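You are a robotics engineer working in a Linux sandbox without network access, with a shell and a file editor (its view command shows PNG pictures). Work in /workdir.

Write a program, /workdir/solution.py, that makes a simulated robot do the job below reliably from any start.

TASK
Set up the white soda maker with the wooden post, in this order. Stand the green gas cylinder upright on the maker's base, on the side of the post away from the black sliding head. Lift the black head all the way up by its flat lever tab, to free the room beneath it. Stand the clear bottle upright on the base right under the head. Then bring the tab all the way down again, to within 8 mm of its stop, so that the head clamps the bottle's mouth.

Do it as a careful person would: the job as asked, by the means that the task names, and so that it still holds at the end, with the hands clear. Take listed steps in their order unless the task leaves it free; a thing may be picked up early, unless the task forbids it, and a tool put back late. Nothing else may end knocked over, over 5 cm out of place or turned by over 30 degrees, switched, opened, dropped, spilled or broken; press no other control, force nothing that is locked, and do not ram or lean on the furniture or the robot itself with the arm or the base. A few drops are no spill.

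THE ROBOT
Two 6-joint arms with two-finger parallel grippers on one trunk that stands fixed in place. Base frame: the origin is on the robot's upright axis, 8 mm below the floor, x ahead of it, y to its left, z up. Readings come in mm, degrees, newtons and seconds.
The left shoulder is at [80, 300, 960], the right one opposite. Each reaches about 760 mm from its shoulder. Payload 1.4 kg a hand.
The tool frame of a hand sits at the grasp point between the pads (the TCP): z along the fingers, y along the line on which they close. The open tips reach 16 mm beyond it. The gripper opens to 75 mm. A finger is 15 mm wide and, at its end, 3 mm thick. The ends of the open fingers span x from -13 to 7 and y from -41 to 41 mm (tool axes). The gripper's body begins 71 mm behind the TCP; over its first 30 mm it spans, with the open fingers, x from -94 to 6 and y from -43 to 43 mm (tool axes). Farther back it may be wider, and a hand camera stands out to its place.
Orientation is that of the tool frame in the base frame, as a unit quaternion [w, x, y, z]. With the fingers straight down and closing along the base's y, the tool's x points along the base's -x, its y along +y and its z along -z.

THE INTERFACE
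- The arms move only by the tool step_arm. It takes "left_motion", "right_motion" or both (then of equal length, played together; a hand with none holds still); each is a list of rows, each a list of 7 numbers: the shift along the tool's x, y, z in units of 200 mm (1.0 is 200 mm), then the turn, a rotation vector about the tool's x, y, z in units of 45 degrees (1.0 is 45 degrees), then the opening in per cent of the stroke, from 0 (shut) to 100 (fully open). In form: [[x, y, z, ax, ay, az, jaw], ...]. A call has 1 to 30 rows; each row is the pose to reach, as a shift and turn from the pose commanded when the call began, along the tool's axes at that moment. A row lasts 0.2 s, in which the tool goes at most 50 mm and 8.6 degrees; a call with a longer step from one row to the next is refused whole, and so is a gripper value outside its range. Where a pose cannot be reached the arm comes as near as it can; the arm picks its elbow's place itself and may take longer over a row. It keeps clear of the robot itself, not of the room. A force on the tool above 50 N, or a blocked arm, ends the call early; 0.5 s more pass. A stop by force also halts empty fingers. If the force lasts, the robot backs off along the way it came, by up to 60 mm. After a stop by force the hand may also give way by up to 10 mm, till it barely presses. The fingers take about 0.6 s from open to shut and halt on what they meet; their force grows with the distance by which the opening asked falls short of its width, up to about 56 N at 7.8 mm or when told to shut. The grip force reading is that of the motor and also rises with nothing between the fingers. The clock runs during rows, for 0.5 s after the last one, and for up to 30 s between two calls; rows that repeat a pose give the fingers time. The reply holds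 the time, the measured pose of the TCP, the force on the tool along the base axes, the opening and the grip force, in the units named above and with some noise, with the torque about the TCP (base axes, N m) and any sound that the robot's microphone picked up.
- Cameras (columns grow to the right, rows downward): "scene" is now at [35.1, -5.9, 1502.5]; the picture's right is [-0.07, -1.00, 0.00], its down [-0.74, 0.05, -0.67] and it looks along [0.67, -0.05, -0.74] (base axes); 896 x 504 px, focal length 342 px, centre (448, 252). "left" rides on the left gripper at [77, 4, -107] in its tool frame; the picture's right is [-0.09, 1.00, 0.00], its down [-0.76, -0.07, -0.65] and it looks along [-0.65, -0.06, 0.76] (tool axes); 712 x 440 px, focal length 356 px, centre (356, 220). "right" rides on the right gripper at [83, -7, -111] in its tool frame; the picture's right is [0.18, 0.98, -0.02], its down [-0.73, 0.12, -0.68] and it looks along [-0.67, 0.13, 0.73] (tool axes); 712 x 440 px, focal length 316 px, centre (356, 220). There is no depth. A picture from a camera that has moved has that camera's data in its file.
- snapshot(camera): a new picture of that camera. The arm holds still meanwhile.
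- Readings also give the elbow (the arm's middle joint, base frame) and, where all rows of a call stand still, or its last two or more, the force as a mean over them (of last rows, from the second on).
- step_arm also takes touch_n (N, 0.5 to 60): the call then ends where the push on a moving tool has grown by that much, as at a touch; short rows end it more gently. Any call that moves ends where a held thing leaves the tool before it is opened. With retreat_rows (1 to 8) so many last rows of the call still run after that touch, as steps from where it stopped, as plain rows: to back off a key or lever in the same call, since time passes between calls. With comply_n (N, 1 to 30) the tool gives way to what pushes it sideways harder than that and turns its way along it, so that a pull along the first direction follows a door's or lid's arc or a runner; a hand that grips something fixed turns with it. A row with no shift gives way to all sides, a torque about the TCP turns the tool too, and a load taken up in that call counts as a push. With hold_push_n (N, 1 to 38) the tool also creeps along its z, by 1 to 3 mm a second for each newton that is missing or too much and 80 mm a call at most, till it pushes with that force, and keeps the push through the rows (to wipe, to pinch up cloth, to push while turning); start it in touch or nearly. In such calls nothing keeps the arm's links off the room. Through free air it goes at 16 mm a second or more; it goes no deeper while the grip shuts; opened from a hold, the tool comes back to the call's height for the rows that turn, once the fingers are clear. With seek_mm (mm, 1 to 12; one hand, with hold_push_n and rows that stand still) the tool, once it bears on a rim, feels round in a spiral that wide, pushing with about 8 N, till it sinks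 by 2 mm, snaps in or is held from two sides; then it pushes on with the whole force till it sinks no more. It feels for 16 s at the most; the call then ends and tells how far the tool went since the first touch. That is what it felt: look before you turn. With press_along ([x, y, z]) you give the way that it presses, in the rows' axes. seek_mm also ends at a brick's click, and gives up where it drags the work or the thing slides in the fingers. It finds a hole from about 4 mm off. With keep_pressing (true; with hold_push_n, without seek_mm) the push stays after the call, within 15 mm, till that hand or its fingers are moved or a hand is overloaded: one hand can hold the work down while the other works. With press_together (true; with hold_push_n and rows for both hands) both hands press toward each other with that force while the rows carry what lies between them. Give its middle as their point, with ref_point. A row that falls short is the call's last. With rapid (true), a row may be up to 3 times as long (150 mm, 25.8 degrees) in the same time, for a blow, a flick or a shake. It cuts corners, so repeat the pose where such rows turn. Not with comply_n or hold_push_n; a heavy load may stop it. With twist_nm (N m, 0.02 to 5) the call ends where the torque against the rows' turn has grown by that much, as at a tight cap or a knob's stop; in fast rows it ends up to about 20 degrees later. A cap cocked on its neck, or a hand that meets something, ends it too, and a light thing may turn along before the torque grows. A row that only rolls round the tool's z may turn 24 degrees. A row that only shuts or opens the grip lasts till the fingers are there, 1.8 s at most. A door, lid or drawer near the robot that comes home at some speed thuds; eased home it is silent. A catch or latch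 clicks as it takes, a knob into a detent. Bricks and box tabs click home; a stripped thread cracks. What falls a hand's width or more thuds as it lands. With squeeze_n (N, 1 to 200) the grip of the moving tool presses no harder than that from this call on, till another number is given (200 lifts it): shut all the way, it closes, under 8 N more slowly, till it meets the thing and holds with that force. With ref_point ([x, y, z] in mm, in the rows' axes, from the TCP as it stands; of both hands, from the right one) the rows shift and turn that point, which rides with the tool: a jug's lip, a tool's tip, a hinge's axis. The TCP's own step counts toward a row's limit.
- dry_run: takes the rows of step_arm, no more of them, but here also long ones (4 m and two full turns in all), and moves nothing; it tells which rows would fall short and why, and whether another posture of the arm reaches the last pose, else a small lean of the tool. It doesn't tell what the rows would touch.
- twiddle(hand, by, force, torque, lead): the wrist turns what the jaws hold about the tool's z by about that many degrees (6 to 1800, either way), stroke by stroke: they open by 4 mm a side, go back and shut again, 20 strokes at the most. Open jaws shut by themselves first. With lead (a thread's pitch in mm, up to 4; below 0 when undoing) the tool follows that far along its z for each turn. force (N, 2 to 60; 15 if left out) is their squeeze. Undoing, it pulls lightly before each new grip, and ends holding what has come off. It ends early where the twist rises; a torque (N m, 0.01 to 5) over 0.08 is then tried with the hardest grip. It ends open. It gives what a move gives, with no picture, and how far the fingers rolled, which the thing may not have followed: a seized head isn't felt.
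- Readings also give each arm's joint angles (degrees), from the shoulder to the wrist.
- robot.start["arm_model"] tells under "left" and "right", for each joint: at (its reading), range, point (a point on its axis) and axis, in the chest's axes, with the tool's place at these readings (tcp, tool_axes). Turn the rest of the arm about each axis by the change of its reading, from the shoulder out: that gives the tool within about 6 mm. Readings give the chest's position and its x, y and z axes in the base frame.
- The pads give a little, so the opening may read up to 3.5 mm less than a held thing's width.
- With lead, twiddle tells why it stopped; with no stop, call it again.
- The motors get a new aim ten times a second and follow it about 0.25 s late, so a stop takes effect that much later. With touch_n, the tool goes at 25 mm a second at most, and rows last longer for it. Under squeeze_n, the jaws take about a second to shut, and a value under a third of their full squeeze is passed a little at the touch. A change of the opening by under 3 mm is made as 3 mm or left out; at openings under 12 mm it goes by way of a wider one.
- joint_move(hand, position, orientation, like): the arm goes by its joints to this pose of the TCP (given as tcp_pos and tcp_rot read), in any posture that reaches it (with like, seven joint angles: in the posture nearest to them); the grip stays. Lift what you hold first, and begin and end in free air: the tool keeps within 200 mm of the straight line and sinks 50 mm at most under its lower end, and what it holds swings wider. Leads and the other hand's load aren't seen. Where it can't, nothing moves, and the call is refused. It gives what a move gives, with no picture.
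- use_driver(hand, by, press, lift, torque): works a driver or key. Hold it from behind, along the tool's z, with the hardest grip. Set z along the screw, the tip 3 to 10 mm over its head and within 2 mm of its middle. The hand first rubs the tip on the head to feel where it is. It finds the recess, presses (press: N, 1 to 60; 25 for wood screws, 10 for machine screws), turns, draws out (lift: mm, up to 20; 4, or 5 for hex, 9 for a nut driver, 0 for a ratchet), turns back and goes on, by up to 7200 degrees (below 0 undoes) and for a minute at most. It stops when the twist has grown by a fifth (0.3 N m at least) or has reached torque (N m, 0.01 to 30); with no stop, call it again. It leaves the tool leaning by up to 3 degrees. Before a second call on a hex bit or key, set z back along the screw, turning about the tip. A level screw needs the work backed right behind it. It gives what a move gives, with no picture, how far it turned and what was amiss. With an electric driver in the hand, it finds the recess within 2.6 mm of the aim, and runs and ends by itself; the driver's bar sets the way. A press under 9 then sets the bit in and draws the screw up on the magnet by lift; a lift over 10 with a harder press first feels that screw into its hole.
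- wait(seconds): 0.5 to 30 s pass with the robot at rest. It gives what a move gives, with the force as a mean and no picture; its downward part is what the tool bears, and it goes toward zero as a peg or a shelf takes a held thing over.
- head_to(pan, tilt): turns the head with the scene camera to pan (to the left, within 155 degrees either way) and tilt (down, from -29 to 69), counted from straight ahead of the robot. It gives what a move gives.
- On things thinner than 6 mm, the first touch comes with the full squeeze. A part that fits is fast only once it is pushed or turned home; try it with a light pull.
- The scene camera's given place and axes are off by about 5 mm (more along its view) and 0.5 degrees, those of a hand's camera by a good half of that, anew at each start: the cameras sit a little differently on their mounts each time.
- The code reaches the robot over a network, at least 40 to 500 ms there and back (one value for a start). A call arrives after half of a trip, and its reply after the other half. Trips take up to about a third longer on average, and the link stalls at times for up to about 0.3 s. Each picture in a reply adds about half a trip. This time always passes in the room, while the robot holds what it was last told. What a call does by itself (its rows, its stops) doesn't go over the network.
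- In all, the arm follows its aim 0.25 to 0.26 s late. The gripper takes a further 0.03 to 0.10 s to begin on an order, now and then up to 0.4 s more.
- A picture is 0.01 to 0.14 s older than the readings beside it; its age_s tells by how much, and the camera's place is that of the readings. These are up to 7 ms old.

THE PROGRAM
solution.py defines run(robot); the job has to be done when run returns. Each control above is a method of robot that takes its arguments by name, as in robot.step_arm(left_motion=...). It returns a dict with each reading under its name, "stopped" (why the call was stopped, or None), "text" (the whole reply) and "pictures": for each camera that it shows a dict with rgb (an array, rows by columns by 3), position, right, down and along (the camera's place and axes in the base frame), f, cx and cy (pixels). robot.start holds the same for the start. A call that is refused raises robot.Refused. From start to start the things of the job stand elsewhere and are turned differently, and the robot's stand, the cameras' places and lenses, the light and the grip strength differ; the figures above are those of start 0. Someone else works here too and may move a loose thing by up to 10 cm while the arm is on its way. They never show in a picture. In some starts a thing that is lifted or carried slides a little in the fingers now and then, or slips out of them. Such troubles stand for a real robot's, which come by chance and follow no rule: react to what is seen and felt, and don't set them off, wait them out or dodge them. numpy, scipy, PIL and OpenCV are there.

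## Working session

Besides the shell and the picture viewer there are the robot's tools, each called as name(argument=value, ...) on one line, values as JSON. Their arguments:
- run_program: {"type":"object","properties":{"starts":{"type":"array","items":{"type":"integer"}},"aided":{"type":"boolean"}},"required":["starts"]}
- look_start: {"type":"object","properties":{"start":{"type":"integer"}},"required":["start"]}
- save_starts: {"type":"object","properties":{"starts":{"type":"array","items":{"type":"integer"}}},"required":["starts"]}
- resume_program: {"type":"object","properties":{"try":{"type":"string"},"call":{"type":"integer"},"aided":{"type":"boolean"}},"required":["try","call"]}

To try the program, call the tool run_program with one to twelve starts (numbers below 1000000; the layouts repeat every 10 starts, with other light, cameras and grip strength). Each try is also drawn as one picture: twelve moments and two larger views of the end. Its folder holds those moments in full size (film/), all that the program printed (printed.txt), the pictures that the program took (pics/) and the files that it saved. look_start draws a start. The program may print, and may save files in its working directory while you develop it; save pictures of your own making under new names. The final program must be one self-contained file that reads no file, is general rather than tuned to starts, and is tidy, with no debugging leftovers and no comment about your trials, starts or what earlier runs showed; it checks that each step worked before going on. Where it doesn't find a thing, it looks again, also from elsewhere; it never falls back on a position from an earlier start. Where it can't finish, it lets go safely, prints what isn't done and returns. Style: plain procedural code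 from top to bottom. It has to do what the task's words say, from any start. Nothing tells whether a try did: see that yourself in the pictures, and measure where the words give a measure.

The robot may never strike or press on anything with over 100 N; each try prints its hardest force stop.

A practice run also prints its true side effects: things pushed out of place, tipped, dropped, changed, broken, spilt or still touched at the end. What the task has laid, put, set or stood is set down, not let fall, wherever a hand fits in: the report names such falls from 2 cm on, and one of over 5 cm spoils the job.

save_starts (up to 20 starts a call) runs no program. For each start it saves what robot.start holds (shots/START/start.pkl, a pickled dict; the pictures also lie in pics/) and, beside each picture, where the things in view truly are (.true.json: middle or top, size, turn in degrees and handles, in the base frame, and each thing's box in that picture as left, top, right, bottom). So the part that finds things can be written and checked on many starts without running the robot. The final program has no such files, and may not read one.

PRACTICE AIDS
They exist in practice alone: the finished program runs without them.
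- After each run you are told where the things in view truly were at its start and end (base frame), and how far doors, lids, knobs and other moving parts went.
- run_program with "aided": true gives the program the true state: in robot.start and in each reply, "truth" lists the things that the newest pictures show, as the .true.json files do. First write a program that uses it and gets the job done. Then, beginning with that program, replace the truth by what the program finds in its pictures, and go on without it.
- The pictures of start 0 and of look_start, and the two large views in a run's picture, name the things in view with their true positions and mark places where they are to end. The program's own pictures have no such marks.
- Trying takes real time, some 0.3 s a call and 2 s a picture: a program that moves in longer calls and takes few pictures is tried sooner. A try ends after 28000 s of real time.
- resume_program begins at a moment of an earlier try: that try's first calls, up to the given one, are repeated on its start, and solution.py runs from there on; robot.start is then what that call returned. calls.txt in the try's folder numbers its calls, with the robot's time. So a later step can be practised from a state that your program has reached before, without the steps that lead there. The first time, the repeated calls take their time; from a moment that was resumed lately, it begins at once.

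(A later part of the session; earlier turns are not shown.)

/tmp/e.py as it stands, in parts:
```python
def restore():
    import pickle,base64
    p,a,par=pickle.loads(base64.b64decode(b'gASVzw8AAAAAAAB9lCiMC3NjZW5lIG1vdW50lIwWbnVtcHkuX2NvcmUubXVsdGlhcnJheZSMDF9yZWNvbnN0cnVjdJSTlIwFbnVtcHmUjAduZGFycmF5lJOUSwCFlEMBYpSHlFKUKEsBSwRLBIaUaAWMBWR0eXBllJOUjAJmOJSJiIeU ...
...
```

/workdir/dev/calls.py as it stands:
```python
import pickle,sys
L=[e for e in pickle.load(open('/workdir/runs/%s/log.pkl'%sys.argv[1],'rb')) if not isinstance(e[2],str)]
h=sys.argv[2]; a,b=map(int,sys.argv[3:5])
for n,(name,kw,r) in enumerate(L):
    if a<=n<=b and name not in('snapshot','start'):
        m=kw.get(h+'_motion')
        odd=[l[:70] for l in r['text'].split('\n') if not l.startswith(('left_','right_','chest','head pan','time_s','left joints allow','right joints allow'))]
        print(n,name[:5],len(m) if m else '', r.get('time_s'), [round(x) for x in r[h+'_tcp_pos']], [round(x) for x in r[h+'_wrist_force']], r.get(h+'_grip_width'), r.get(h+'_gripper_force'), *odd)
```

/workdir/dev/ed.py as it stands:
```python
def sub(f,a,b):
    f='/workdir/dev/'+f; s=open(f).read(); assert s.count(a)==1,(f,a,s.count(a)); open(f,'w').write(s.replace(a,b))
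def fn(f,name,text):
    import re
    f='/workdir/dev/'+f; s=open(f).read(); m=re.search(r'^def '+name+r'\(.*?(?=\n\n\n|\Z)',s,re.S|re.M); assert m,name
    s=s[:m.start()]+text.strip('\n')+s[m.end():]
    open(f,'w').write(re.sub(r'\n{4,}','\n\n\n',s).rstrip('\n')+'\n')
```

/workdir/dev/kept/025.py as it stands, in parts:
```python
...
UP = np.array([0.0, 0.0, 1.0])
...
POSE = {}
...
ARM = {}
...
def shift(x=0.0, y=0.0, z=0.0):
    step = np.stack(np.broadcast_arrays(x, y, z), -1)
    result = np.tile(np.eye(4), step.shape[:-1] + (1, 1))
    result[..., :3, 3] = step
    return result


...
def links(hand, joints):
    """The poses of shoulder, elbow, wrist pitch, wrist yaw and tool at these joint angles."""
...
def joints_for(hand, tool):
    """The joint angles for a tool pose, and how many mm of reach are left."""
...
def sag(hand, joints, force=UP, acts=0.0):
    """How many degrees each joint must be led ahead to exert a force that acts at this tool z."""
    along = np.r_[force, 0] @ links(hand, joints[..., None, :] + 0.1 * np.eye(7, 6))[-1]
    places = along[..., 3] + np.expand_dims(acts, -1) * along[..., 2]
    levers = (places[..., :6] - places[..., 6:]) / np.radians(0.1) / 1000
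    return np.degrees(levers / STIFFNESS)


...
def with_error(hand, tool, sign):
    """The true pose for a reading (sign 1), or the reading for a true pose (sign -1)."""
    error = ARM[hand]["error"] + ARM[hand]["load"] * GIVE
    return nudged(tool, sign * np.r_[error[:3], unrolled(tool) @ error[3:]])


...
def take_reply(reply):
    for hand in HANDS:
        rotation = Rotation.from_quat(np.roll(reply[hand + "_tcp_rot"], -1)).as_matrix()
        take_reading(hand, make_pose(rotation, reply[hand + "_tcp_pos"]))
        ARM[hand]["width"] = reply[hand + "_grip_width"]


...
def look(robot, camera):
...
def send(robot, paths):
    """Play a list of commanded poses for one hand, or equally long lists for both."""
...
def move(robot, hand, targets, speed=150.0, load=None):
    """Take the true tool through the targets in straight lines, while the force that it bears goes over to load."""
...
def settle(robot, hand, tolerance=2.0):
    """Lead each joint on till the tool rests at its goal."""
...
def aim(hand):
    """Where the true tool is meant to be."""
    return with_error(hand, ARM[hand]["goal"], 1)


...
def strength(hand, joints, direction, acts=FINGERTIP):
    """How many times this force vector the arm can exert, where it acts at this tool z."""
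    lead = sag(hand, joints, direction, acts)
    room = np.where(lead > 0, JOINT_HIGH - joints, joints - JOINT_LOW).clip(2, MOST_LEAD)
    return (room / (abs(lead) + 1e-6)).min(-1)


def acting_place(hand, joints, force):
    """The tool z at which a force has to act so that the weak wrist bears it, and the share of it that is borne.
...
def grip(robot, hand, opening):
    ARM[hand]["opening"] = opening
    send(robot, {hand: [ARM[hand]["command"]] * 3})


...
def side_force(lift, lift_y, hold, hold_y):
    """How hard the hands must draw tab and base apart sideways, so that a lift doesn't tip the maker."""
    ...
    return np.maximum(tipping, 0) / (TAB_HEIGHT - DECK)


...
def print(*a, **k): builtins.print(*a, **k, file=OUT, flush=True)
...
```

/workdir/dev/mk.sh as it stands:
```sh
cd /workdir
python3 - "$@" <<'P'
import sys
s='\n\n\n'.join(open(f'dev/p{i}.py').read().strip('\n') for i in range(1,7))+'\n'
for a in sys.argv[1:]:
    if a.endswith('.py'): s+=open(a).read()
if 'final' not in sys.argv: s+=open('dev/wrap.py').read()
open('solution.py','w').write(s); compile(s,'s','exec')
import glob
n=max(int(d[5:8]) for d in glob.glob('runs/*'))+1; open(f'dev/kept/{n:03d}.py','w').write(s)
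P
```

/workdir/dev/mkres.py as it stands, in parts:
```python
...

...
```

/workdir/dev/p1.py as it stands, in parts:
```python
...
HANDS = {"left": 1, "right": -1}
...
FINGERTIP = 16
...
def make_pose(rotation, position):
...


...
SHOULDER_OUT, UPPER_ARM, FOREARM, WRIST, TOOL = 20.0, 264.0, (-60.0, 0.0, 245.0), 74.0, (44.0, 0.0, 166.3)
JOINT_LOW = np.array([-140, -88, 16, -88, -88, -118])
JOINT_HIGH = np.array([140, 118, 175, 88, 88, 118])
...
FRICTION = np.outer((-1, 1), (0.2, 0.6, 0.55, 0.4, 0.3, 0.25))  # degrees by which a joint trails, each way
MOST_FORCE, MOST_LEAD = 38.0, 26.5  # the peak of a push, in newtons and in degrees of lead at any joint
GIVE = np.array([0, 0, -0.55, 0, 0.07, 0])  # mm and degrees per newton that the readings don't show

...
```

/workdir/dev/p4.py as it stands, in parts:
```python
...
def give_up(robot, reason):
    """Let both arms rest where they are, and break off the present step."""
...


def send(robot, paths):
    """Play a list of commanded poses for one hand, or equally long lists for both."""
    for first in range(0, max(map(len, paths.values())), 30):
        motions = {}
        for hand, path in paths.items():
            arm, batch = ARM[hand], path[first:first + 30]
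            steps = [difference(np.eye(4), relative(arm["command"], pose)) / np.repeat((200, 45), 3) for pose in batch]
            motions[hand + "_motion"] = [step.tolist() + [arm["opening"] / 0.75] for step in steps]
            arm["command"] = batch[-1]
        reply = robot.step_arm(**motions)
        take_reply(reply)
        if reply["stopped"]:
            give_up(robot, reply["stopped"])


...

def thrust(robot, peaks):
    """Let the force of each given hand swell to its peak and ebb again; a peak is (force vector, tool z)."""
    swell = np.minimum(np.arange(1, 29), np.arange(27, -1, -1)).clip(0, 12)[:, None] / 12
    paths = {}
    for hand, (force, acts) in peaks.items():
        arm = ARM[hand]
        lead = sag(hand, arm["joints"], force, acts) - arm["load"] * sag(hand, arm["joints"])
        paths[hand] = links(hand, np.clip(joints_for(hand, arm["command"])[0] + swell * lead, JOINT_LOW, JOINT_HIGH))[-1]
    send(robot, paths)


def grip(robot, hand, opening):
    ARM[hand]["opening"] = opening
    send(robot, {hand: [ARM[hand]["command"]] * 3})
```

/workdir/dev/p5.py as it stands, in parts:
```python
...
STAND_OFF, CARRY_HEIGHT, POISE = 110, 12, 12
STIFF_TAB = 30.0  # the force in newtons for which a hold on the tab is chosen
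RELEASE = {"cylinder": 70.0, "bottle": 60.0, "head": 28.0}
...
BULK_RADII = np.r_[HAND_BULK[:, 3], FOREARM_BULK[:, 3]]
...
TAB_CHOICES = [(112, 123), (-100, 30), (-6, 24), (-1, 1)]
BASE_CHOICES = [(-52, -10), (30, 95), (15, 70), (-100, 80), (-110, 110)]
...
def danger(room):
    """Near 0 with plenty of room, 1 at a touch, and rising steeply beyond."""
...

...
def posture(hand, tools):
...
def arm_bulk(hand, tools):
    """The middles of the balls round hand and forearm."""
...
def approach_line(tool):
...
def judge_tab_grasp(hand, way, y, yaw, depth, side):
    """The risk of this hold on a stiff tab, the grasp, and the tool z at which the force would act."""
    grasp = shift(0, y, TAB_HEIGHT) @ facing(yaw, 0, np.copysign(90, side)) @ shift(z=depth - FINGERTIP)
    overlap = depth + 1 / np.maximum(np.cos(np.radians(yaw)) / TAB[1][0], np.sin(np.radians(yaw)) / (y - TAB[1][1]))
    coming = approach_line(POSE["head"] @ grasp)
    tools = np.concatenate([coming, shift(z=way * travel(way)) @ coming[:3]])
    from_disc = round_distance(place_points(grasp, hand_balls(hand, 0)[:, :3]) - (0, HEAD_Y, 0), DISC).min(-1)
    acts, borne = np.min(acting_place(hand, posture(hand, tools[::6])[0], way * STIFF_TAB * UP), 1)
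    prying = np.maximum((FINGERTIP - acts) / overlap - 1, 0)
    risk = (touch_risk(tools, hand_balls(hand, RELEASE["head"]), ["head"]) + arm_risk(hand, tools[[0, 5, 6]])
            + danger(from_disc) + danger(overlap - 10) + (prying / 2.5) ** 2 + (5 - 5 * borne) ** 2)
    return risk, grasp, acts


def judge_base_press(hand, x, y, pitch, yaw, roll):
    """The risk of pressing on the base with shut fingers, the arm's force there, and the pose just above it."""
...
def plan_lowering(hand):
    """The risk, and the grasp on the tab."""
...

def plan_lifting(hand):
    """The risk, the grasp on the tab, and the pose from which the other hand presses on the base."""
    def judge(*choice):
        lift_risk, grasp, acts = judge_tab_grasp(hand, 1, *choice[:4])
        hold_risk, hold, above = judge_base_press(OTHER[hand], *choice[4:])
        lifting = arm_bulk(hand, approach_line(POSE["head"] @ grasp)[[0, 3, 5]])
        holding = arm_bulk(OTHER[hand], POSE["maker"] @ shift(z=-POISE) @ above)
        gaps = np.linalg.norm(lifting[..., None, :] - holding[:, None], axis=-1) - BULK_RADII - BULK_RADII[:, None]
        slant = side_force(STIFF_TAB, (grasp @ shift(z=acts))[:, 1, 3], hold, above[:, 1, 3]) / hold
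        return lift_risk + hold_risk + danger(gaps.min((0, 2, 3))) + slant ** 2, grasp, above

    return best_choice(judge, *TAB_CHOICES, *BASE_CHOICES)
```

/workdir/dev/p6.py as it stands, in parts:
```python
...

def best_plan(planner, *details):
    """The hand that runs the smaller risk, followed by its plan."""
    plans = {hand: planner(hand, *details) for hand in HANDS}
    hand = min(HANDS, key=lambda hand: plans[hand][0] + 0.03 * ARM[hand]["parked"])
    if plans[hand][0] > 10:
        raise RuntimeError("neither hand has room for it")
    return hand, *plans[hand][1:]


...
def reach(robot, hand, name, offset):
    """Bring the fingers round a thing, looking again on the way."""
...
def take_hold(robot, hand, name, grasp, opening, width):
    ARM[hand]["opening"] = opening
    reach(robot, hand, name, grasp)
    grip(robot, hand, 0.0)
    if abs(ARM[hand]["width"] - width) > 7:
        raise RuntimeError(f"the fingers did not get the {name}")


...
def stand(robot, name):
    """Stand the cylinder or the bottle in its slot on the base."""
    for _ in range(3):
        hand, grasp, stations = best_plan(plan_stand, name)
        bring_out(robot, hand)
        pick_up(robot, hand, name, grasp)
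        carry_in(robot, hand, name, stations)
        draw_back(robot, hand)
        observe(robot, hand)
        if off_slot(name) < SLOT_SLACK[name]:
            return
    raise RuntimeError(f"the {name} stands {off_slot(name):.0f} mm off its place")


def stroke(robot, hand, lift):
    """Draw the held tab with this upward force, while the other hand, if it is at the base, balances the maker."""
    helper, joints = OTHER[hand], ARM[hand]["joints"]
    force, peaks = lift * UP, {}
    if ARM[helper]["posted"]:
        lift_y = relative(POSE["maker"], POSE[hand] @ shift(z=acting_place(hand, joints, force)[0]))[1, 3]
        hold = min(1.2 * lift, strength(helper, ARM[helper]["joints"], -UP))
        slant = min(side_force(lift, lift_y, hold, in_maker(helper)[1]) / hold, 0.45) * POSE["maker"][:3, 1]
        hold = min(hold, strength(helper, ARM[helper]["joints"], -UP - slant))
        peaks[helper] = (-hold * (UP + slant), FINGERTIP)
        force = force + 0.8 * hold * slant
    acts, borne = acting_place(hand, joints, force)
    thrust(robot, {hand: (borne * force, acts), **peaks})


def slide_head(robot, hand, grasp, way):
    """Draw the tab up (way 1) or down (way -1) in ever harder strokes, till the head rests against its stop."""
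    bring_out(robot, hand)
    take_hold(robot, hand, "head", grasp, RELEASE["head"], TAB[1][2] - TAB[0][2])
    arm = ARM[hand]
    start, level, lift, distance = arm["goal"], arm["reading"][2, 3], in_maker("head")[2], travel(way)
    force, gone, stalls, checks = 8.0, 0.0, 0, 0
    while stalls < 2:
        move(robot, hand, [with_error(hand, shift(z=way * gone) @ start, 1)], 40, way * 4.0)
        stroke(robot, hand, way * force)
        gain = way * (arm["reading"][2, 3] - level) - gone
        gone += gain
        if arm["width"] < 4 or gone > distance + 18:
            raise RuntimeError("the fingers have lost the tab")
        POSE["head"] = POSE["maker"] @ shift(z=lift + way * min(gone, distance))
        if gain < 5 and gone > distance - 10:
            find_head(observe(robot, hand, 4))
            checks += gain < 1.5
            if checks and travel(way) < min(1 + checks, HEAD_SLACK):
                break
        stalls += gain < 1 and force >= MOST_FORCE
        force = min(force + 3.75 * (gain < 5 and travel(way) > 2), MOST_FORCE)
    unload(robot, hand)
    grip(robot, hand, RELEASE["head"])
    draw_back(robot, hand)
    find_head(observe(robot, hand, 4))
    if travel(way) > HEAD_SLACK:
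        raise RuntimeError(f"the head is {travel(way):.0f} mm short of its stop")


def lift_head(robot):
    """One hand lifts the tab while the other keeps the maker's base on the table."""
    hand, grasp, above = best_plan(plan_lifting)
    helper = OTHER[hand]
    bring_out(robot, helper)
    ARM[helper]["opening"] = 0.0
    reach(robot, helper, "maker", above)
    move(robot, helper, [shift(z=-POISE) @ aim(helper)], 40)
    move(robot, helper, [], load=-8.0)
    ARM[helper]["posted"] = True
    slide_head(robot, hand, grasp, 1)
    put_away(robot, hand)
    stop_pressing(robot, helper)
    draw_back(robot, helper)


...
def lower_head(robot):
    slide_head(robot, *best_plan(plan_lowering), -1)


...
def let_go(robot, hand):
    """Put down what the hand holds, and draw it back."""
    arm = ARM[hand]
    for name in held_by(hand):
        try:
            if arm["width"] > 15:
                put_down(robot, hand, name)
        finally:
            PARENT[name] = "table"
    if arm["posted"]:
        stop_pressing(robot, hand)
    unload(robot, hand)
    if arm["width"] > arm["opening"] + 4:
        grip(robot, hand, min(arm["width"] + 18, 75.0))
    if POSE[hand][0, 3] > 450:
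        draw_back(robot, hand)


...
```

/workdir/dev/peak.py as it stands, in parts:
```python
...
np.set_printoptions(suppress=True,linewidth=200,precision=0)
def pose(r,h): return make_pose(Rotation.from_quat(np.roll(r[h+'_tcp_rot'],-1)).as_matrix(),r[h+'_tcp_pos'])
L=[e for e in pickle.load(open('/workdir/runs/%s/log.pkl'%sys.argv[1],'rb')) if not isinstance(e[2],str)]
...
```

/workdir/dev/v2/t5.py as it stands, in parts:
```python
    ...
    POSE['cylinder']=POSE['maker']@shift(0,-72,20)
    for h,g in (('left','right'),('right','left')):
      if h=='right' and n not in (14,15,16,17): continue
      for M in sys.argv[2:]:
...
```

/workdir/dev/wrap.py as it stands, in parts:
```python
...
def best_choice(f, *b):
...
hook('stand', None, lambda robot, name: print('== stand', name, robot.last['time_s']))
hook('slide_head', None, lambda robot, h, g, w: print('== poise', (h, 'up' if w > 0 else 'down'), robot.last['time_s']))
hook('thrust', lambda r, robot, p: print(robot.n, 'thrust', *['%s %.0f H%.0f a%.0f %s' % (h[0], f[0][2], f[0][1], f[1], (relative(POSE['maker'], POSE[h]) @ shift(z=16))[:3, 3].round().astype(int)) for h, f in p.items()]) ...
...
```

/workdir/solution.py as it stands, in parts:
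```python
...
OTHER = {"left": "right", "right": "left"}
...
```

```bash
cd /workdir; cat > dev/e10.py <<'P'
def run(robot):
    global MOST_LEAD
    restore(); h,g='left','right'; arm=ARM[h]
    settle(robot,h); grip(robot,h,0.); start,level=arm['goal'],arm['reading'][2,3]
    def up():
        look(robot,'scene'); return 44-TRUTH['soda maker sealing head']['now']
    def go(F,lead,adv,hl=26.5):
        global MOST_LEAD
        way=np.sign(F)
        if ARM[g]['load']==0: move(robot,g,[],load=-8.)
        move(robot,h,[with_error(h,shift(z=arm['reading'][2,3]-level)@start,1)],40,way*4.)
        swell=np.minimum(np.arange(1,29),np.arange(27,-1,-1)).clip(0,12)[:,None]/12
        MOST_LEAD=lead; q=arm['joints']; a,b=acting_place(h,q,F*UP)
        L={h:sag(h,q,b*F*UP,a)-arm['load']*sag(h,q)+joints_for(h,shift(z=way*adv)@arm['reading'])[0]-q}
        MOST_LEAD=hl; p=ARM[g]['joints']; D=strength(g,p,-UP) if way>0 else 8
        L[g]=sag(g,p,-D*UP,16)+8*sag(g,p); MOST_LEAD=26.5
        C={k:joints_for(k,ARM[k]['command'])[0] for k in L}; lag=[(C[k]+L[k]-ARM[k]['joints'])[3] for k in L]
        try: send(robot,{k:links(k,C[k]+swell*L[k])[-1] for k in L})
        except RuntimeError: pass
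        return a,D,np.round(lag,1)
    z=up()
    for F,lead,adv in TRIALS:
        out=[]
        for k in range(2):
            r=go(F,lead,adv); n=up(); out.append(round(n-z,1)); z=n
        print('T',F,lead,adv,'a%d D%d %s'%r,out,'at %d'%z,TRUTH['soda maker sealing head']['centre'][:2])
        for k in range(3):
            if z>12: go(-38,26.5,0); z=up()
P
(cat dev/e10.py; echo "TRIALS=[(38,26.5,0),(34,26.5,0),(34,26.5,12),(34,23,12),(34,29,12),(38,26.5,12),(42,26.5,12),(34,31,12),(34,34,12)]") > /tmp/b.py; python3 dev/mkres.py 026_start203 109 /tmp/b.py; bash dev/mk.sh /tmp/e.py
```

```text
(no output)
```

resume_program(try="026_start203", call=109, aided=true)

```text
start 203: the program ran to its end; ended at 390 s after 139 calls; force stops 0; side effects: soda maker was pushed out of place; soda maker head is still touched; picture: runs/027_start203/film.png
truly, at the start (base frame, mm): gas cylinder middle [704.0, -235.0, 1016.0], turned 87.0 degrees; soda maker gas cylinder bay top [707.0, -6.0, 904.0], turned -176.0 degrees; soda maker sealing head middle [695.0, 143.0, 1118.0], slid to 44.0 (shut 0.0, open 44.0); soda bottle middle [515.0, 351.0, 984.0], turned 152.0 degrees; soda maker bottle stand top [697.0, 124.0, 904.0], turned -176.0 degrees; mayonnaise jar middle [562.0, -164.0, 947.0], turned 169.0 degrees; lid middle [562.0, -164.0, 1005.0], turned 169.0 degrees
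truly, at the end (base frame, mm): gas cylinder middle [825.0, 31.0, 1037.0], turned 100.0 degrees; soda maker gas cylinder bay top [835.0, 50.0, 905.0], turned -135.0 degrees; soda maker sealing head middle [733.0, 153.0, 1121.0], slid to 44.0 (shut 0.0, open 44.0); soda bottle middle [515.0, 351.0, 984.0], turned 152.0 degrees; soda maker bottle stand top [743.0, 143.0, 907.0], turned -135.0 degrees; soda maker gas button middle [769.0, 117.0, 1226.0], slid to -0.0 (shut 0.0, open 6.0); soda maker middle [787.0, 98.0, 1053.0], turned -135.0 degrees; mayonnaise jar middle [562.0, -164.0, 947.0], turned 169.0 degrees; lid middle [562.0, -164.0, 1005.0], turned 169.0 degrees
truly, parts that move: soda maker sealing head slides from 0 (shut) to 44 (open) mm: 44 at the start, 3.2 to 44 on the way, 44 at the end; soda maker gas button slides from 0 (shut) to 6 (open) mm: -0 at the start, -0 to -0 on the way, -0 at the end
```

```bash
cd /workdir; cut -c1-130 runs/027_start203/dbg.txt
```

```text
T 38 26.5 0 a-127 D20 [-25.5  26.6] [6.1, 1.9] at 8 [699.0, 143.0]
T 34 26.5 0 a-112 D20 [-26.5  27.4] [1.1, 3.9] at 13 [699.0, 143.0]
T 34 26.5 12 a-112 D20 [-27.5  26.5] [4.8, 21.1] at 39 [711.0, 128.0]
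40 STOPPED stopped in row 16 (right hand): the arm was blocked; the commanded pose is now the measured one
T 34 23 12 a-132 D20 [-18.5  25.3] [0.0, 0.7] at 39 [705.0, 145.0]
T 34 29 12 a-100 D20 [-30.9  24.1] [0.0, 1.5] at 40 [725.0, 128.0]
76 STOPPED stopped in row 12 (right hand): the arm was blocked; the commanded pose is now the measured one
T 38 26.5 12 a-127 D20 [-34.5  25.5] [0.1, 0.0] at 40 [770.0, 123.0]
T 42 26.5 12 a-140 D19 [-29.8  24.4] [0.0, 0.4] at 40 [736.0, 128.0]
106 STOPPED stopped in row 13 (right hand): the arm was blocked; the commanded pose is now the measured one
112 STOPPED stopped in row 16 (left hand): the arm was blocked; the commanded pose is now the measured one
T 34 31 12 a-90 D20 [-28.3  25. ] [0.0, 0.2] at 40 [718.0, 176.0]
124 STOPPED stopped in row 8 (left hand): the arm was blocked; the commanded pose is now the measured one
130 STOPPED stopped in row 14 (left hand): the arm was blocked; the commanded pose is now the measured one
136 STOPPED stopped in row 14 (left hand): the arm was blocked; the commanded pose is now the measured one
T 34 34 12 a-75 D19 [-31.7  25.5] [0.1, -0.1] at 0 [733.0, 153.0]
```

```bash
cd /workdir; ls runs/027_start203/film runs/026_start203/film | tr '\n' ' '; python3 dev/calls.py 027_start203 left 1 40 | awk '$3==28' | cut -c1-70; python3 dev/calls.py 027_start203 right 1 40 | awk '$3==28' | cut -c1-70
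```

```text
runs/026_start203/film: 00_0s.png 01_18s.png 02_56s.png 03_132s.png 04_170s.png 05_284s.png 06_328s.png 07_359s.png 08_377s.png 09_459s.png 10_476s.png 11_481s.png  runs/027_start203/film: 00_0s.png 01_45s.png 02_95s.png 03_160s.png 04_197s.png 05_224s.png 06_274s.png 07_304s.png 08_327s.png 09_339s.png 10_370s.png 11_390s.png 4 step_ 28 168.0 [696, 192, 1137] [2, 0, 2] 11.8 52.0
7 step_ 28 175.5 [697, 193, 1140] [2, -2, -3] 11.8 51.6
10 step_ 28 182.9 [697, 193, 1141] [8, -3, -4] 11.8 51.8
13 step_ 28 190.2 [697, 192, 1145] [9, -3, -3] 11.8 51.9
16 step_ 28 195.1 [698, 192, 1132] [4, -2, 12] 11.8 51.8 left hand out
19 step_ 28 197.1 [698, 192, 1132] [6, -2, 13] 11.8 52.1 left hand out
22 step_ 28 199.0 [698, 192, 1132] [6, -1, 13] 11.8 51.7 left hand out
25 step_ 28 208.3 [707, 184, 1144] [14, -3, 7] 12.0 51.5
28 step_ 28 215.9 [711, 177, 1167] [17, -5, 7] 11.8 52.4
31 step_ 28 220.3 [706, 186, 1154] [8, -6, 15] 11.8 52.0 left hand out
34 step_ 28 222.2 [706, 185, 1154] [9, -4, 14] 11.8 52.0 left hand out
37 step_ 28 224.1 [706, 185, 1154] [9, -3, 16] 11.8 52.4 left hand out
40 step_ 28 230.9 [752, 158, 1172] [-8, 5, -13] 12.2 52.1 stops so far
4 step_ 28 168.0 [636, 132, 926] [-1, 0, 9] 0.0 40.1
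7 step_ 28 175.5 [636, 131, 925] [-2, -1, 8] 0.0 40.5
10 step_ 28 182.9 [636, 132, 926] [-3, -1, 8] 0.0 39.6
13 step_ 28 190.2 [637, 131, 926] [-4, -2, 8] 0.0 39.8
16 step_ 28 195.1 [637, 131, 926] [2, 2, 9] 0.0 39.8 left hand out of 
19 step_ 28 197.1 [637, 131, 926] [2, 3, 10] 0.0 39.9 left hand out of
22 step_ 28 199.0 [637, 131, 925] [-3, -1, 10] 0.0 39.9 left hand out 
25 step_ 28 208.3 [638, 125, 926] [-4, -3, 10] 0.0 40.6
28 step_ 28 215.9 [642, 118, 926] [-7, -6, 10] 0.0 39.4
31 step_ 28 220.3 [638, 124, 926] [-3, -2, 9] 0.0 39.7 left hand out o
34 step_ 28 222.2 [638, 124, 926] [-4, -2, 10] 0.0 39.6 left hand out 
37 step_ 28 224.1 [638, 124, 926] [0, 1, 10] 0.0 40.1 left hand out of
40 step_ 28 230.9 [662, 105, 937] [-15, -12, 6] 0.0 39.9 stops so far:
```

```bash
cd /workdir; python3 - <<'P'
import pickle,glob,collections
L=pickle.load(open('/workdir/runs/027_start203/log.pkl','rb'))
print([l for l in L[16][2]['text'].split('\n') if 'out of' in l], L[16][2]['stopped'], [k for k in L[16][2] if not k.startswith(('left_','right_'))])
for d in sorted(glob.glob('/workdir/runs/02[456]_*')):
    L=[e for e in pickle.load(open(d+'/log.pkl','rb')) if not isinstance(e[2],str)]
    o=[(n,l[:90]) for n,e in enumerate(L) if e[0] in('step_arm','joint_move') for l in e[2]['text'].split('\n') if not l.startswith(('left_','right_','chest','head pan','time_s','left joints allow','right joints allow','stop'))]
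    if o: print(d[14:],len(o),o[:2])
P
python3 dev/peak.py 027_start203 left 16 16
```

```text
['left hand out of reach, approached as far as the arm can: row 6 (row 6: the arm would meet the other arm; short by 16.0 mm and 2.0 degrees)'] None ['stopped', 'text', 'time_s', 'left hand out of reach, approached as far as the arm can', "left joints allow a turn about the tool's z of", "right joints allow a turn about the tool's z of", 'chest position', 'chest axes', 'head pan, tilt', 'truth', 'pictures']
16 t 195.1 peak [ -9.  42.  96.  -2. -11. -82.] end [ -9.  30.  88. -22. -12. -90.] meas [ -9.  31.  86. -28. -11. -91.] reach 99 [ 698.  192. 1132.] [ 4. -2. 12.] 11.8
```

```bash
cd /workdir; cat > dev/e10.py <<'P'
def run(robot):
    restore(); h,g='left','right'; arm=ARM[h]
    if DEEPER: move(robot,h,[aim(h)@shift(z=DEEPER)],40)
    settle(robot,h); grip(robot,h,0.); start,level=arm['goal'],arm['reading'][2,3]
    def up():
        look(robot,'scene'); return 44-TRUTH['soda maker sealing head']['now']
    def go(F,lead=26.5,adv=0,hl=26.5,sy=0,sx=0,hadv=0):
        global MOST_LEAD
        if ARM[g]['load']==0: move(robot,g,[],load=-8.)
        move(robot,h,[with_error(h,shift(z=arm['reading'][2,3]-level)@start,1)],40,4.)
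        swell=np.minimum(np.arange(1,29),np.arange(27,-1,-1)).clip(0,12)[:,None]/12
        side=POSE['maker'][:3,:3]@np.array([-sx,sy,0])
        MOST_LEAD=lead; q=arm['joints']; a,b=acting_place(h,q,F*UP+side)
        L={h:sag(h,q,b*(F*UP+side),a)-arm['load']*sag(h,q)+joints_for(h,shift(z=adv)@arm['reading'])[0]-q}
        MOST_LEAD=hl; p=ARM[g]['joints']; D=strength(g,p,-UP-side/20)
        L[g]=sag(g,p,-D*(UP+side/20),16)+8*sag(g,p)+joints_for(g,shift(z=-hadv)@ARM[g]['reading'])[0]-p; MOST_LEAD=26.5
        C={k:joints_for(k,ARM[k]['command'])[0] for k in L}; lag=[(C[k]+L[k]-ARM[k]['joints'])[3] for k in L]
        send(robot,{k:links(k,C[k]+swell*L[k])[-1] for k in L})
        return a,D,np.round(lag,1)
    z=up()
    for kw in TRIALS:
        out=[]
        for k in range(3):
            r=go(**kw); n=up(); out.append(round(n-z,1)); z=n
            if sum(out)>12: break
        print(kw,'a%d D%d %s'%r,out,'at %d'%z,TRUTH['soda maker sealing head']['centre'][:2])
        if z>42: break
P
(cat dev/e10.py; echo "DEEPER=0; TRIALS=[dict(F=38,hl=19),dict(F=30,adv=12),dict(F=30,sy=4),dict(F=30,sy=4,sx=4),dict(F=30,sy=4,sx=4,adv=12),dict(F=34,sy=4,sx=4,adv=12),dict(F=38,sy=4,sx=4)]") > /tmp/b.py; python3 dev/mkres.py 026_start203 109 /tmp/b.py; bash dev/mk.sh /tmp/e.py
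```

```text
(no output)
```

resume_program(try="026_start203", call=109, aided=true)

```text
start 203: the program ran to its end; ended at 264 s after 44 calls; force stops 0; side effects: soda maker is still touched; soda maker head is still touched; picture: runs/028_start203/film.png
truly, at the start (base frame, mm): gas cylinder middle [704.0, -235.0, 1016.0], turned 87.0 degrees; soda maker gas cylinder bay top [707.0, -6.0, 904.0], turned -176.0 degrees; soda maker sealing head middle [695.0, 143.0, 1118.0], slid to 44.0 (shut 0.0, open 44.0); soda bottle middle [515.0, 351.0, 984.0], turned 152.0 degrees; soda maker bottle stand top [697.0, 124.0, 904.0], turned -176.0 degrees; mayonnaise jar middle [562.0, -164.0, 947.0], turned 169.0 degrees; lid middle [562.0, -164.0, 1005.0], turned 169.0 degrees
truly, at the end (base frame, mm): gas cylinder middle [704.0, -11.0, 1036.0], turned 62.0 degrees; soda maker gas cylinder bay top [709.0, -6.0, 904.0], turned -176.0 degrees; soda maker sealing head middle [700.0, 143.0, 1162.0], slid to -0.0 (shut 0.0, open 44.0); soda bottle middle [515.0, 351.0, 984.0], turned 152.0 degrees; soda maker bottle stand top [701.0, 124.0, 904.0], turned -176.0 degrees; soda maker gas button middle [703.0, 94.0, 1223.0], slid to -0.0 (shut 0.0, open 6.0); soda maker middle [705.0, 64.0, 1051.0], turned -176.0 degrees; mayonnaise jar middle [562.0, -164.0, 947.0], turned 169.0 degrees; lid middle [562.0, -164.0, 1005.0], turned 169.0 degrees
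truly, parts that move: soda maker sealing head slides from 0 (shut) to 44 (open) mm: 44 at the start, -0 to 44 on the way, -0 at the end; soda maker gas button slides from 0 (shut) to 6 (open) mm: -0 at the start, -0 to -0 on the way, -0 at the end
```

```bash
cd /workdir; cut -c1-130 runs/028_start203/dbg.txt
```

```text
{'F': 38, 'hl': 19} a-127 D14 [-26.2  19.7] [6.0, 0.9, 5.0] at 12 [699.0, 144.0]
{'F': 30, 'adv': 12} a-95 D20 [-23.6  27.5] [7.9, 3.3, 4.3] at 27 [699.0, 143.0]
{'F': 30, 'sy': 4} a-95 D19 [-26.5  27.6] [0.2, 0.1, 0.2] at 28 [699.0, 143.0]
{'F': 30, 'sy': 4, 'sx': 4} a-95 D20 [-26.   27.7] [0.2, 0.2, 0.2] at 28 [699.0, 144.0]
{'F': 30, 'sy': 4, 'sx': 4, 'adv': 12} a-95 D20 [-22.6  27.6] [8.4, 6.9] at 44 [700.0, 143.0]
```

```bash
cd /workdir/dev; export OMP_NUM_THREADS=1 OPENBLAS_NUM_THREADS=1; python3 - <<'P'
from ed import *
sub('p4.py','''        lead = sag(hand, arm["joints"], force, acts) - arm["load"] * sag(hand, arm["joints"])
''','''        lead = joints_for(hand, shift(z=(arm["load"] - force[2]) * GIVE[2]) @ arm["reading"])[0] - arm["joints"]
        lead += sag(hand, arm["joints"], force, acts) - arm["load"] * sag(hand, arm["joints"])
''') if 0 else None
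sub('p5.py','STIFF_TAB = 30.0','STIFF_TAB = 25.0')
sub('p5.py','''    acts, borne = np.min(acting_place(hand, posture(hand, tools[::6])[0], way * STIFF_TAB * UP), 1)
''','''    joints, reach = posture(hand, tools[::6])
    acts, borne = np.min(acting_place(hand, joints, way * STIFF_TAB * UP), 1)
''')
sub('p5.py','''            + danger(from_disc) + danger(overlap - 10) + (prying / 2.5) ** 2 + (5 - 5 * borne) ** 2)''',
'''            + danger(from_disc) + danger(overlap - 10) + danger(reach.min(0) / 2 - 4)
            + (prying / 4) ** 2 + (5 - 5 * borne) ** 2)''')
sub('p5.py','+ slant ** 2, grasp','+ (2 * slant) ** 2, grasp')
sub('p1.py','JOINT_LOW = np.array([-140, -88, 16,','JOINT_LOW = np.array([-140, -88, 24,')
import pickle,numpy as np
exec(open('p1.py').read())
L=[e for e in pickle.load(open('/workdir/runs/026_start207/log.pkl','rb')) if not isinstance(e[2],str)]
for n in (129,137,139,238,240,246):
    r=L[n][2]; h='left'; q,re=joints_for(h,make_pose(Rotation.from_quat(np.roll(r[h+'_tcp_rot'],-1)).as_matrix(),r[h+'_tcp_pos'])); print(q[1:4].round(1),round(re,1),r['left_joint angles'])
P
cat t5.py
```

```text
[57.7 41.5 -7.5] 15.1 [14.3, 57.7, 0.0, 41.6, -7.4, 49.5, 87.7]
[59.6 30.2  0.8] 5.3 [14.2, 59.7, 0.0, 30.0, 1.0, 49.2, 88.0]
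[63.4 21.9  6.5] -0.1 [13.7, 67.9, 0.0, 12.5, 11.3, 47.7, 87.5]
[62.5 21.9  5.9] 0.7 [13.6, 69.3, 0.0, 7.9, 13.1, 49.9, 88.1]
[63.1 22.9  8.2] 1.7 [13.7, 63.4, 0.0, 22.3, 8.6, 50.3, 87.7]
[61.4 21.9  8.6] 0.9 [13.0, 61.8, 0.0, 21.0, 8.9, 50.3, 87.5]
import pickle,glob,json,time,sys,types
exec(''.join(open(f'/workdir/dev/p{i}.py').read() for i in range(1,7)))
np.set_printoptions(suppress=True,linewidth=200,precision=1)
_bc=best_choice; LAST=[]
def best_choice(f,*b):
    r=_bc(lambda *c:(*f(*c),np.transpose(c)),*b); LAST[:]=r[0],r[-1]; return r[:-1]
for n in range(10+int(sys.argv[1]),20,2):
    s=pickle.load(open(f'/workdir/shots/{n}/start.pkl','rb'))
    robot=types.SimpleNamespace(start=s); POSE.clear(); begin(robot)
    a,b,c=pickle.load(open(f'/tmp/st{n}.pkl','rb')); POSE.update(a); [ARM[h].update(b[h]) for h in b]; CLUTTER.update(c)
    POSE['cylinder']=POSE['maker']@shift(0,-72,20)
    for h,g in (('left','right'),('left','right'),('right','left')):
        if h=='right' and n not in (14,15): continue
        t=time.time(); _,G,ab=plan_lifting(h); r,c=LAST; A=judge_tab_grasp(h,1,*c[:4,None]); B=judge_base_press(g,*c[4:,None])
        print(n,h[0],'%.2f'%r,c.round().astype(int).tolist(),'acts %.0f r %.2f %.2f D %.0f H %.0f t%.0f'%(A[2][0],A[0][0],B[0][0],B[1][0],side_force(32,(G@shift(z=A[2][0]))[1,3],B[1][0],c[5]),time.time()-t),flush=True)
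    POSE['head']=POSE['maker']@shift(0,0,44); POSE['bottle']=POSE['maker']@shift(0,60,20); print(n,'down',end=' ')
    for h in HANDS:
        plan_lowering(h); r,c=LAST; print('%.2f'%r,c.round().astype(int).tolist(),'a%.0f'%judge_tab_grasp(h,-1,*c[:,None])[2][0],end=' ')
    print()
```

```bash
cd /workdir/dev; export OMP_NUM_THREADS=1 OPENBLAS_NUM_THREADS=1; python3 - <<'P'
from ed import *
fn('p4.py','thrust','''def thrust(robot, peaks):
    """Let the force of each given hand swell to its peak and ebb again.

    A peak is the force vector, the tool z at which it acts, and how far the hand is to rise meanwhile.
    """
    swell = np.minimum(np.arange(1, 29), np.arange(27, -1, -1)).clip(0, 12)[:, None] / 12
    paths = {}
    for hand, (force, acts, rise) in peaks.items():
        arm = ARM[hand]
        lead = sag(hand, arm["joints"], force, acts) - arm["load"] * sag(hand, arm["joints"])
        lead += joints_for(hand, shift(z=rise) @ arm["reading"])[0] - arm["joints"]
        commands = np.clip(joints_for(hand, arm["command"])[0] + swell * lead, JOINT_LOW, JOINT_HIGH)
        paths[hand] = links(hand, commands)[-1]
    send(robot, paths)
''')
fn('p4.py','swing','''def rest_at(hand, reading):
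    ARM[hand].update(goal=reading, command=reading, load=0.0, lag=FRICTION, sense=np.zeros(6))


def swing(robot, hand, reading):
    """Go by the joints to a pose as the motors read it, and drop all corrections."""
    turned = np.roll(Rotation.from_matrix(reading[:3, :3]).as_quat(), 1)
    reply = robot.joint_move(hand=hand, position=reading[:3, 3].tolist(), orientation=turned.tolist())
    rest_at(hand, reading)
    accept(reply)
    if reply["stopped"]:
        raise RuntimeError(reply["stopped"])


def accept(reply):
    """Take the readings after a move; a stop makes them the commanded poses."""
    take_reply(reply)
    for hand in HANDS:
        if reply["stopped"]:
            rest_at(hand, ARM[hand]["reading"])
''')
sub('p4.py','''        take_reply(reply)
        if reply["stopped"]:
            give_up(robot, reply["stopped"])''','''        accept(reply)
        if reply["stopped"] or "out of reach" in reply["text"]:
            give_up(robot, reply["stopped"] or "a pose is out of reach")''')
sub('p6.py','/ hold, 0.45) * POSE','/ hold, MOST_SLANT) * POSE')
sub('p6.py','(-hold * (UP + slant), FINGERTIP)','(-hold * (UP + slant), FINGERTIP, 0.0)')
sub('p6.py','force + 0.8 * hold * slant','force + hold * slant')
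sub('p6.py','(borne * force, acts), **peaks','(borne * force, acts, (ARM[hand]["load"] - lift) * GIVE[2]), **peaks')
sub('p1.py','GIVE = np','MOST_SLANT = 0.22  # sideways force per newton of pressure that a fingertip bears without slipping\nGIVE = np')
sub('p6.py','''    if abs(ARM[hand]["width"] - width) > 7:
        raise RuntimeError(f"the fingers did not get the {name}")''','''    ARM[hand]["held width"] = ARM[hand]["width"]
    if abs(ARM[hand]["width"] - width) > 7:
        raise RuntimeError(f"the fingers did not get the {name}")''')
sub('p6.py','if arm["width"] > 15:','if arm["width"] > arm["held width"] - 3:')
sub('t5.py',"if h=='right' and n not in (14,15): continue","if h=='right' and n not in (14,15,16,17): continue")
sub('t5.py',"(('left','right'),('left','right'),('right','left'))","(('left','right'),('right','left'))")
sub('t5.py',"'acts %.0f r %.2f %.2f D %.0f H %.0f t%.0f'%(A[2][0],A[0][0],B[0][0],B[1][0],side_force(32,(G@shift(z=A[2][0]))[1,3],B[1][0],c[5]),time.time()-t)","'a%.0f r %.2f %.2f D%.0f reach %.0f'%(A[2][0],A[0][0],B[0][0],B[1][0],posture(h,shift(z=44)@POSE['maker']@G)[1])")
P
cd ..; (python3 dev/t5.py 0 > /tmp/o1 & python3 dev/t5.py 1 > /tmp/o2; wait); sort /tmp/o1 /tmp/o2 | sed 's/, / /g'
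```

```text
10 down 0.17 [113 -56 -6 0] a-5 3.91 [123 11 -6 0] a-45 
10 l 0.63 [123 -65 6 -1 -52 89 40 11 90] a0 r 0.54 0.09 D23 reach 19
11 down 0.18 [115 -61 -3 -1] a-5 5.00 [123 12 -6 0] a-52 
11 l 0.62 [116 -93 0 0 -49 68 38 11 88] a0 r 0.53 0.10 D24 reach 25
12 down 0.15 [115 -52 -4 -1] a-5 0.41 [123 2 -5 -1] a-8 
12 l 0.32 [123 -8 17 -1 -51 93 28 19 -90] a-65 r 0.21 0.09 D21 reach 162
13 down 0.11 [118 -34 -6 -1] a-10 398.77 [112 15 -6 1] a-65 
13 l 0.39 [123 -1 18 -1 -45 78 25 26 -92] a-62 r 0.21 0.17 D21 reach 90
14 down 0.78 [123 -19 -4 0] a-60 0.19 [123 -2 -1 0] a0 
14 l 1.22 [117 -34 -6 1 -51 89 40 3 77] a-58 r 1.10 0.10 D24 reach 14
14 r 3.13 [123 8 8 0 -49 87 17 -11 -90] a-30 r 1.01 1.28 D19 reach 46
15 down 0.25 [123 -22 4 -1] a-52 0.59 [123 4 -6 -1] a0 
15 l 0.38 [123 -14 9 -1 -50 85 29 12 -91] a-60 r 0.28 0.09 D24 reach 29
15 r 2.61 [122 9 -6 0 -42 81 22 -31 -94] a-12 r 1.47 0.77 D20 reach 30
16 down 0.29 [123 -22 5 0] a-58 0.16 [123 -5 -1 0] a0 
16 l 0.66 [118 -33 -4 -1 -52 44 50 18 100] a-45 r 0.51 0.12 D28 reach 24
16 r 13.27 [121 -4 -6 0 -33 42 15 9 -83] a-62 r 9.84 2.40 D22 reach 89
17 down 0.23 [112 -56 -6 0] a-15 0.17 [123 -5 -1 0] a-10 
17 l 0.64 [115 -84 1 0 -52 48 41 -8 -4] a-30 r 0.39 0.24 D30 reach 25
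17 r 15.02 [112 -9 -6 0 -52 95 27 -79 -45] a-65 r 12.85 1.77 D35 reach 74
18 down 0.11 [119 -31 -6 0] a-12 299.37 [112 15 -6 1] a-65 
18 l 0.45 [122 -56 5 -1 -52 81 23 24 64] a0 r 0.20 0.18 D20 reach 45
19 down 0.11 [121 -28 -3 0] a-12 786.29 [112 15 -6 0] a-65 
19 l 1.12 [121 3 1 0 -52 50 26 15 82] a-62 r 0.85 0.14 D20 reach 88
```

```bash
cd /workdir/dev; export OMP_NUM_THREADS=1 OPENBLAS_NUM_THREADS=1; python3 - <<'P'
from ed import *
fn('p5.py','plan_lowering','''def crowding(hand, grasps, pressing):
    """The risk that the hand at the tab meets the other one, which presses in these poses."""
    sliding, holding = arm_bulk(hand, approach_line(POSE["head"] @ grasps)[[0, 3, 5]]), arm_bulk(OTHER[hand], pressing)
    gaps = np.linalg.norm(sliding[..., None, :] - holding[:, None], axis=-1) - BULK_RADII - BULK_RADII[:, None]
    return danger(gaps.min((0, 2, 3)))


def plan_slide(hand, way):
    """The risk, and the grasp on the tab."""
    def judge(*choice):
        risk, grasp, _ = judge_tab_grasp(hand, way, *choice)
        return risk + ARM[OTHER[hand]]["posted"] * crowding(hand, grasp, POSE[OTHER[hand]][None]), grasp

    return best_choice(judge, *TAB_CHOICES)
''')
fn('p5.py','plan_lifting','''def plan_lifting(hand):
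    """The risk of lifting the tab with this hand, and the pose from which the other one presses on the base."""
    def judge(*choice):
        lift_risk, grasp, acts = judge_tab_grasp(hand, 1, *choice[:4])
        hold_risk, hold, above = judge_base_press(OTHER[hand], *choice[4:])
        meeting = crowding(hand, grasp, POSE["maker"] @ shift(z=-POISE) @ above)
        slant = side_force(STIFF_TAB, (grasp @ shift(z=acts))[:, 1, 3], hold, above[:, 1, 3]) / hold
        return lift_risk + hold_risk + meeting + (2 * slant) ** 2, above

    return best_choice(judge, *TAB_CHOICES, *BASE_CHOICES)
''')
sub('p6.py','def slide_head(robot, hand, grasp, way):','def slide_head(robot, hand, way):')
sub('p6.py','''    take_hold(robot, hand, "head", grasp,''','''    _, grasp = best_plan([hand], plan_slide, way)
    take_hold(robot, hand, "head", grasp,''')
fn('p6.py','best_plan','''def best_plan(hands, planner, *details):
    """The one of these hands that runs the least risk, followed by its plan."""
    plans = {hand: planner(hand, *details) for hand in hands}
    hand = min(hands, key=lambda hand: plans[hand][0] + 0.03 * ARM[hand]["parked"])
    if plans[hand][0] > 10:
        raise RuntimeError("no hand has room for it")
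    return hand, *plans[hand][1:]
''')
sub('p6.py','best_plan(plan_stand, name)','best_plan(HANDS, plan_stand, name)')
sub('p6.py','hand, grasp, above = best_plan(plan_lifting)','hand, above = best_plan(HANDS, plan_lifting)')
sub('p6.py','slide_head(robot, hand, grasp, 1)','slide_head(robot, hand, 1)')
sub('p6.py','slide_head(robot, *best_plan(plan_lowering), -1)','slide_head(robot, best_plan(HANDS, plan_slide, -1)[0], -1)')
sub('wrap.py','lambda robot, h, g, w:','lambda robot, h, w:')
sub('t5.py','_,G,ab=plan_lifting(h); r,c=LAST; A=judge_tab_grasp(h,1,*c[:4,None]);','plan_lifting(h); r,c=LAST; A=judge_tab_grasp(h,1,*c[:4,None]); G=A[1][0];')
sub('t5.py','plan_lowering(h)','plan_slide(h,-1)')
P
cd ..; bash dev/mk.sh; python3 -m pyflakes solution.py 2>&1 | head
```

```text
python3.13: No module named pyflakes
```

run_program(starts=[207,204], aided=true)

```text
start 207: the program ran to its end; ended at 471 s after 271 calls; force stops 1, the hardest at 50 N; side effects: none; picture: runs/029_start207/film.png
truly, at the start (base frame, mm): gas cylinder middle [676.0, -291.0, 1018.0], turned -83.0 degrees; soda maker gas cylinder bay top [708.0, -195.0, 906.0], turned -170.0 degrees; soda maker sealing head middle [681.0, -48.0, 1120.0], slid to 44.0 (shut 0.0, open 44.0); soda bottle middle [516.0, 8.0, 986.0], turned 13.0 degrees; soda maker bottle stand top [685.0, -67.0, 906.0], turned -170.0 degrees; can of chickpeas middle [523.0, -228.0, 941.0], turned -106.0 degrees; tin of sauerkraut middle [812.0, 172.0, 945.0], turned -136.0 degrees
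truly, at the end (base frame, mm): gas cylinder middle [708.0, -183.0, 1038.0], turned -65.0 degrees; soda maker gas cylinder bay top [707.0, -182.0, 906.0], turned -170.0 degrees; soda maker sealing head middle [682.0, -35.0, 1120.0], slid to 44.0 (shut 0.0, open 44.0); soda bottle middle [687.0, -53.0, 1006.0], turned 5.0 degrees; soda maker bottle stand top [685.0, -54.0, 906.0], turned -170.0 degrees; can of chickpeas middle [523.0, -228.0, 941.0], turned -106.0 degrees
truly, parts that move: soda maker sealing head slides from 0 (shut) to 44 (open) mm: 44 at the start, 0 to 44 on the way, 44 at the end; soda maker gas button slides from 0 (shut) to 6 (open) mm: -0 at the start, -0 to -0 on the way, -0 at the end

start 204: the program ran to its end; ended at 590 s after 332 calls; force stops 1, the hardest at 50 N; side effects: none; picture: runs/029_start204/film.png
truly, at the start (base frame, mm): gas cylinder middle [638.0, -397.0, 1004.0], turned 74.0 degrees; soda maker gas cylinder bay top [687.0, -277.0, 892.0], turned 176.0 degrees; soda maker sealing head middle [697.0, -128.0, 1106.0], slid to 44.0 (shut 0.0, open 44.0); soda bottle middle [595.0, 38.0, 972.0], turned 24.0 degrees; soda maker bottle stand top [695.0, -147.0, 892.0], turned 176.0 degrees
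truly, at the end (base frame, mm): gas cylinder middle [691.0, -279.0, 1024.0], turned 105.0 degrees; soda maker gas cylinder bay top [691.0, -278.0, 892.0], turned 177.0 degrees; soda maker sealing head middle [699.0, -129.0, 1106.0], slid to 44.0 (shut 0.0, open 44.0); soda bottle middle [700.0, -149.0, 992.0], turned 13.0 degrees; soda maker bottle stand top [698.0, -148.0, 892.0], turned 177.0 degrees
truly, parts that move: soda maker sealing head slides from 0 (shut) to 44 (open) mm: 44 at the start, -0 to 44 on the way, 44 at the end; soda maker gas button slides from 0 (shut) to 6 (open) mm: -0 at the start, -0 to -0 on the way, -0 at the end
```

```bash
cd /workdir; python3 dev/sum.py 029 | cut -c1-200; grep -h "plan_lift\|plan_slide" runs/029*/dbg.txt
```

```text
204 F up 30 down -19 |h -0.1 T0.0 |c[1 -71 20]0 d[1 0 0]0 |b[5 59 20]0 d[3 0 0]0 lu ru rd
    127 Broke off: stopped in row 14 (left hand): the force on the tool passed its limit at 50 N (the readings are from after the stop); the commanded pose is
      l a-92 27:7 27:4 30:25
      r a0 23:6 23:1
      r a0 -16:5 -19:14 -19:15 -19:10 -19:0
207 F up 23 down -23 |h -0.4 T0.0 |c[1 -71 20]0 d[0 0 0]0 |b[4 60 20]0 d[2 0 0]0 lu rd
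    135 Broke off: stopped in row 14 (left hand): the force on the tool passed its limit at 50 N (the readings are from after the stop); the commanded pose is
      l a-15 23:10 23:6 23:9 23:8 23:10
      r a0 -16:2 -19:6 -19:0 -23:12 -23:15 -23:8 -23:0
    plan_lifting 1.19 [117.8 -32.8  -6.    0.6 -46.6  95.   40.3   6.6  90.4]
    plan_lifting 3.46 [122.8  10.2   0.7  -0.1 -37.7  84.6  16.7  -7.8 -90. ]
    plan_slide 1.48 [118.4 -33.1  -6.    1. ]
    plan_lifting 1.70 [123.  -15.8  -6.   -0.6 -50.4  86.5  28.5   6.6 -90. ]
    plan_lifting 0.92 [122.9  -1.3  11.9  -0.6 -49.9  81.8  16.8 -15.5  60.5]
    plan_slide 0.44 [123.   -0.1  17.4  -0.4]
    plan_slide 2.62 [123.  -14.7  -6.   -1. ]
    plan_slide 0.19 [123.   -1.6  -1.4  -0.9]
    plan_slide 0.19 [123.   -1.6  -1.4  -0.6]
    plan_lifting 0.68 [117.6 -85.4   2.2   1.  -52.   48.9  40.3  -9.4   5.4]
    plan_lifting 12.88 [122.3  -3.9  -6.    0.3 -42.5  95.   26.9 -73.7 -48. ]
    plan_slide 0.49 [112.1 -80.6  -1.1   0.3]
    plan_slide 0.24 [123.   -6.9  16.8  -0.9]
    plan_slide 0.20 [123.   -2.5  -1.7  -0.3]
    plan_slide 0.20 [123.   -2.5  -1.7  -1. ]
```

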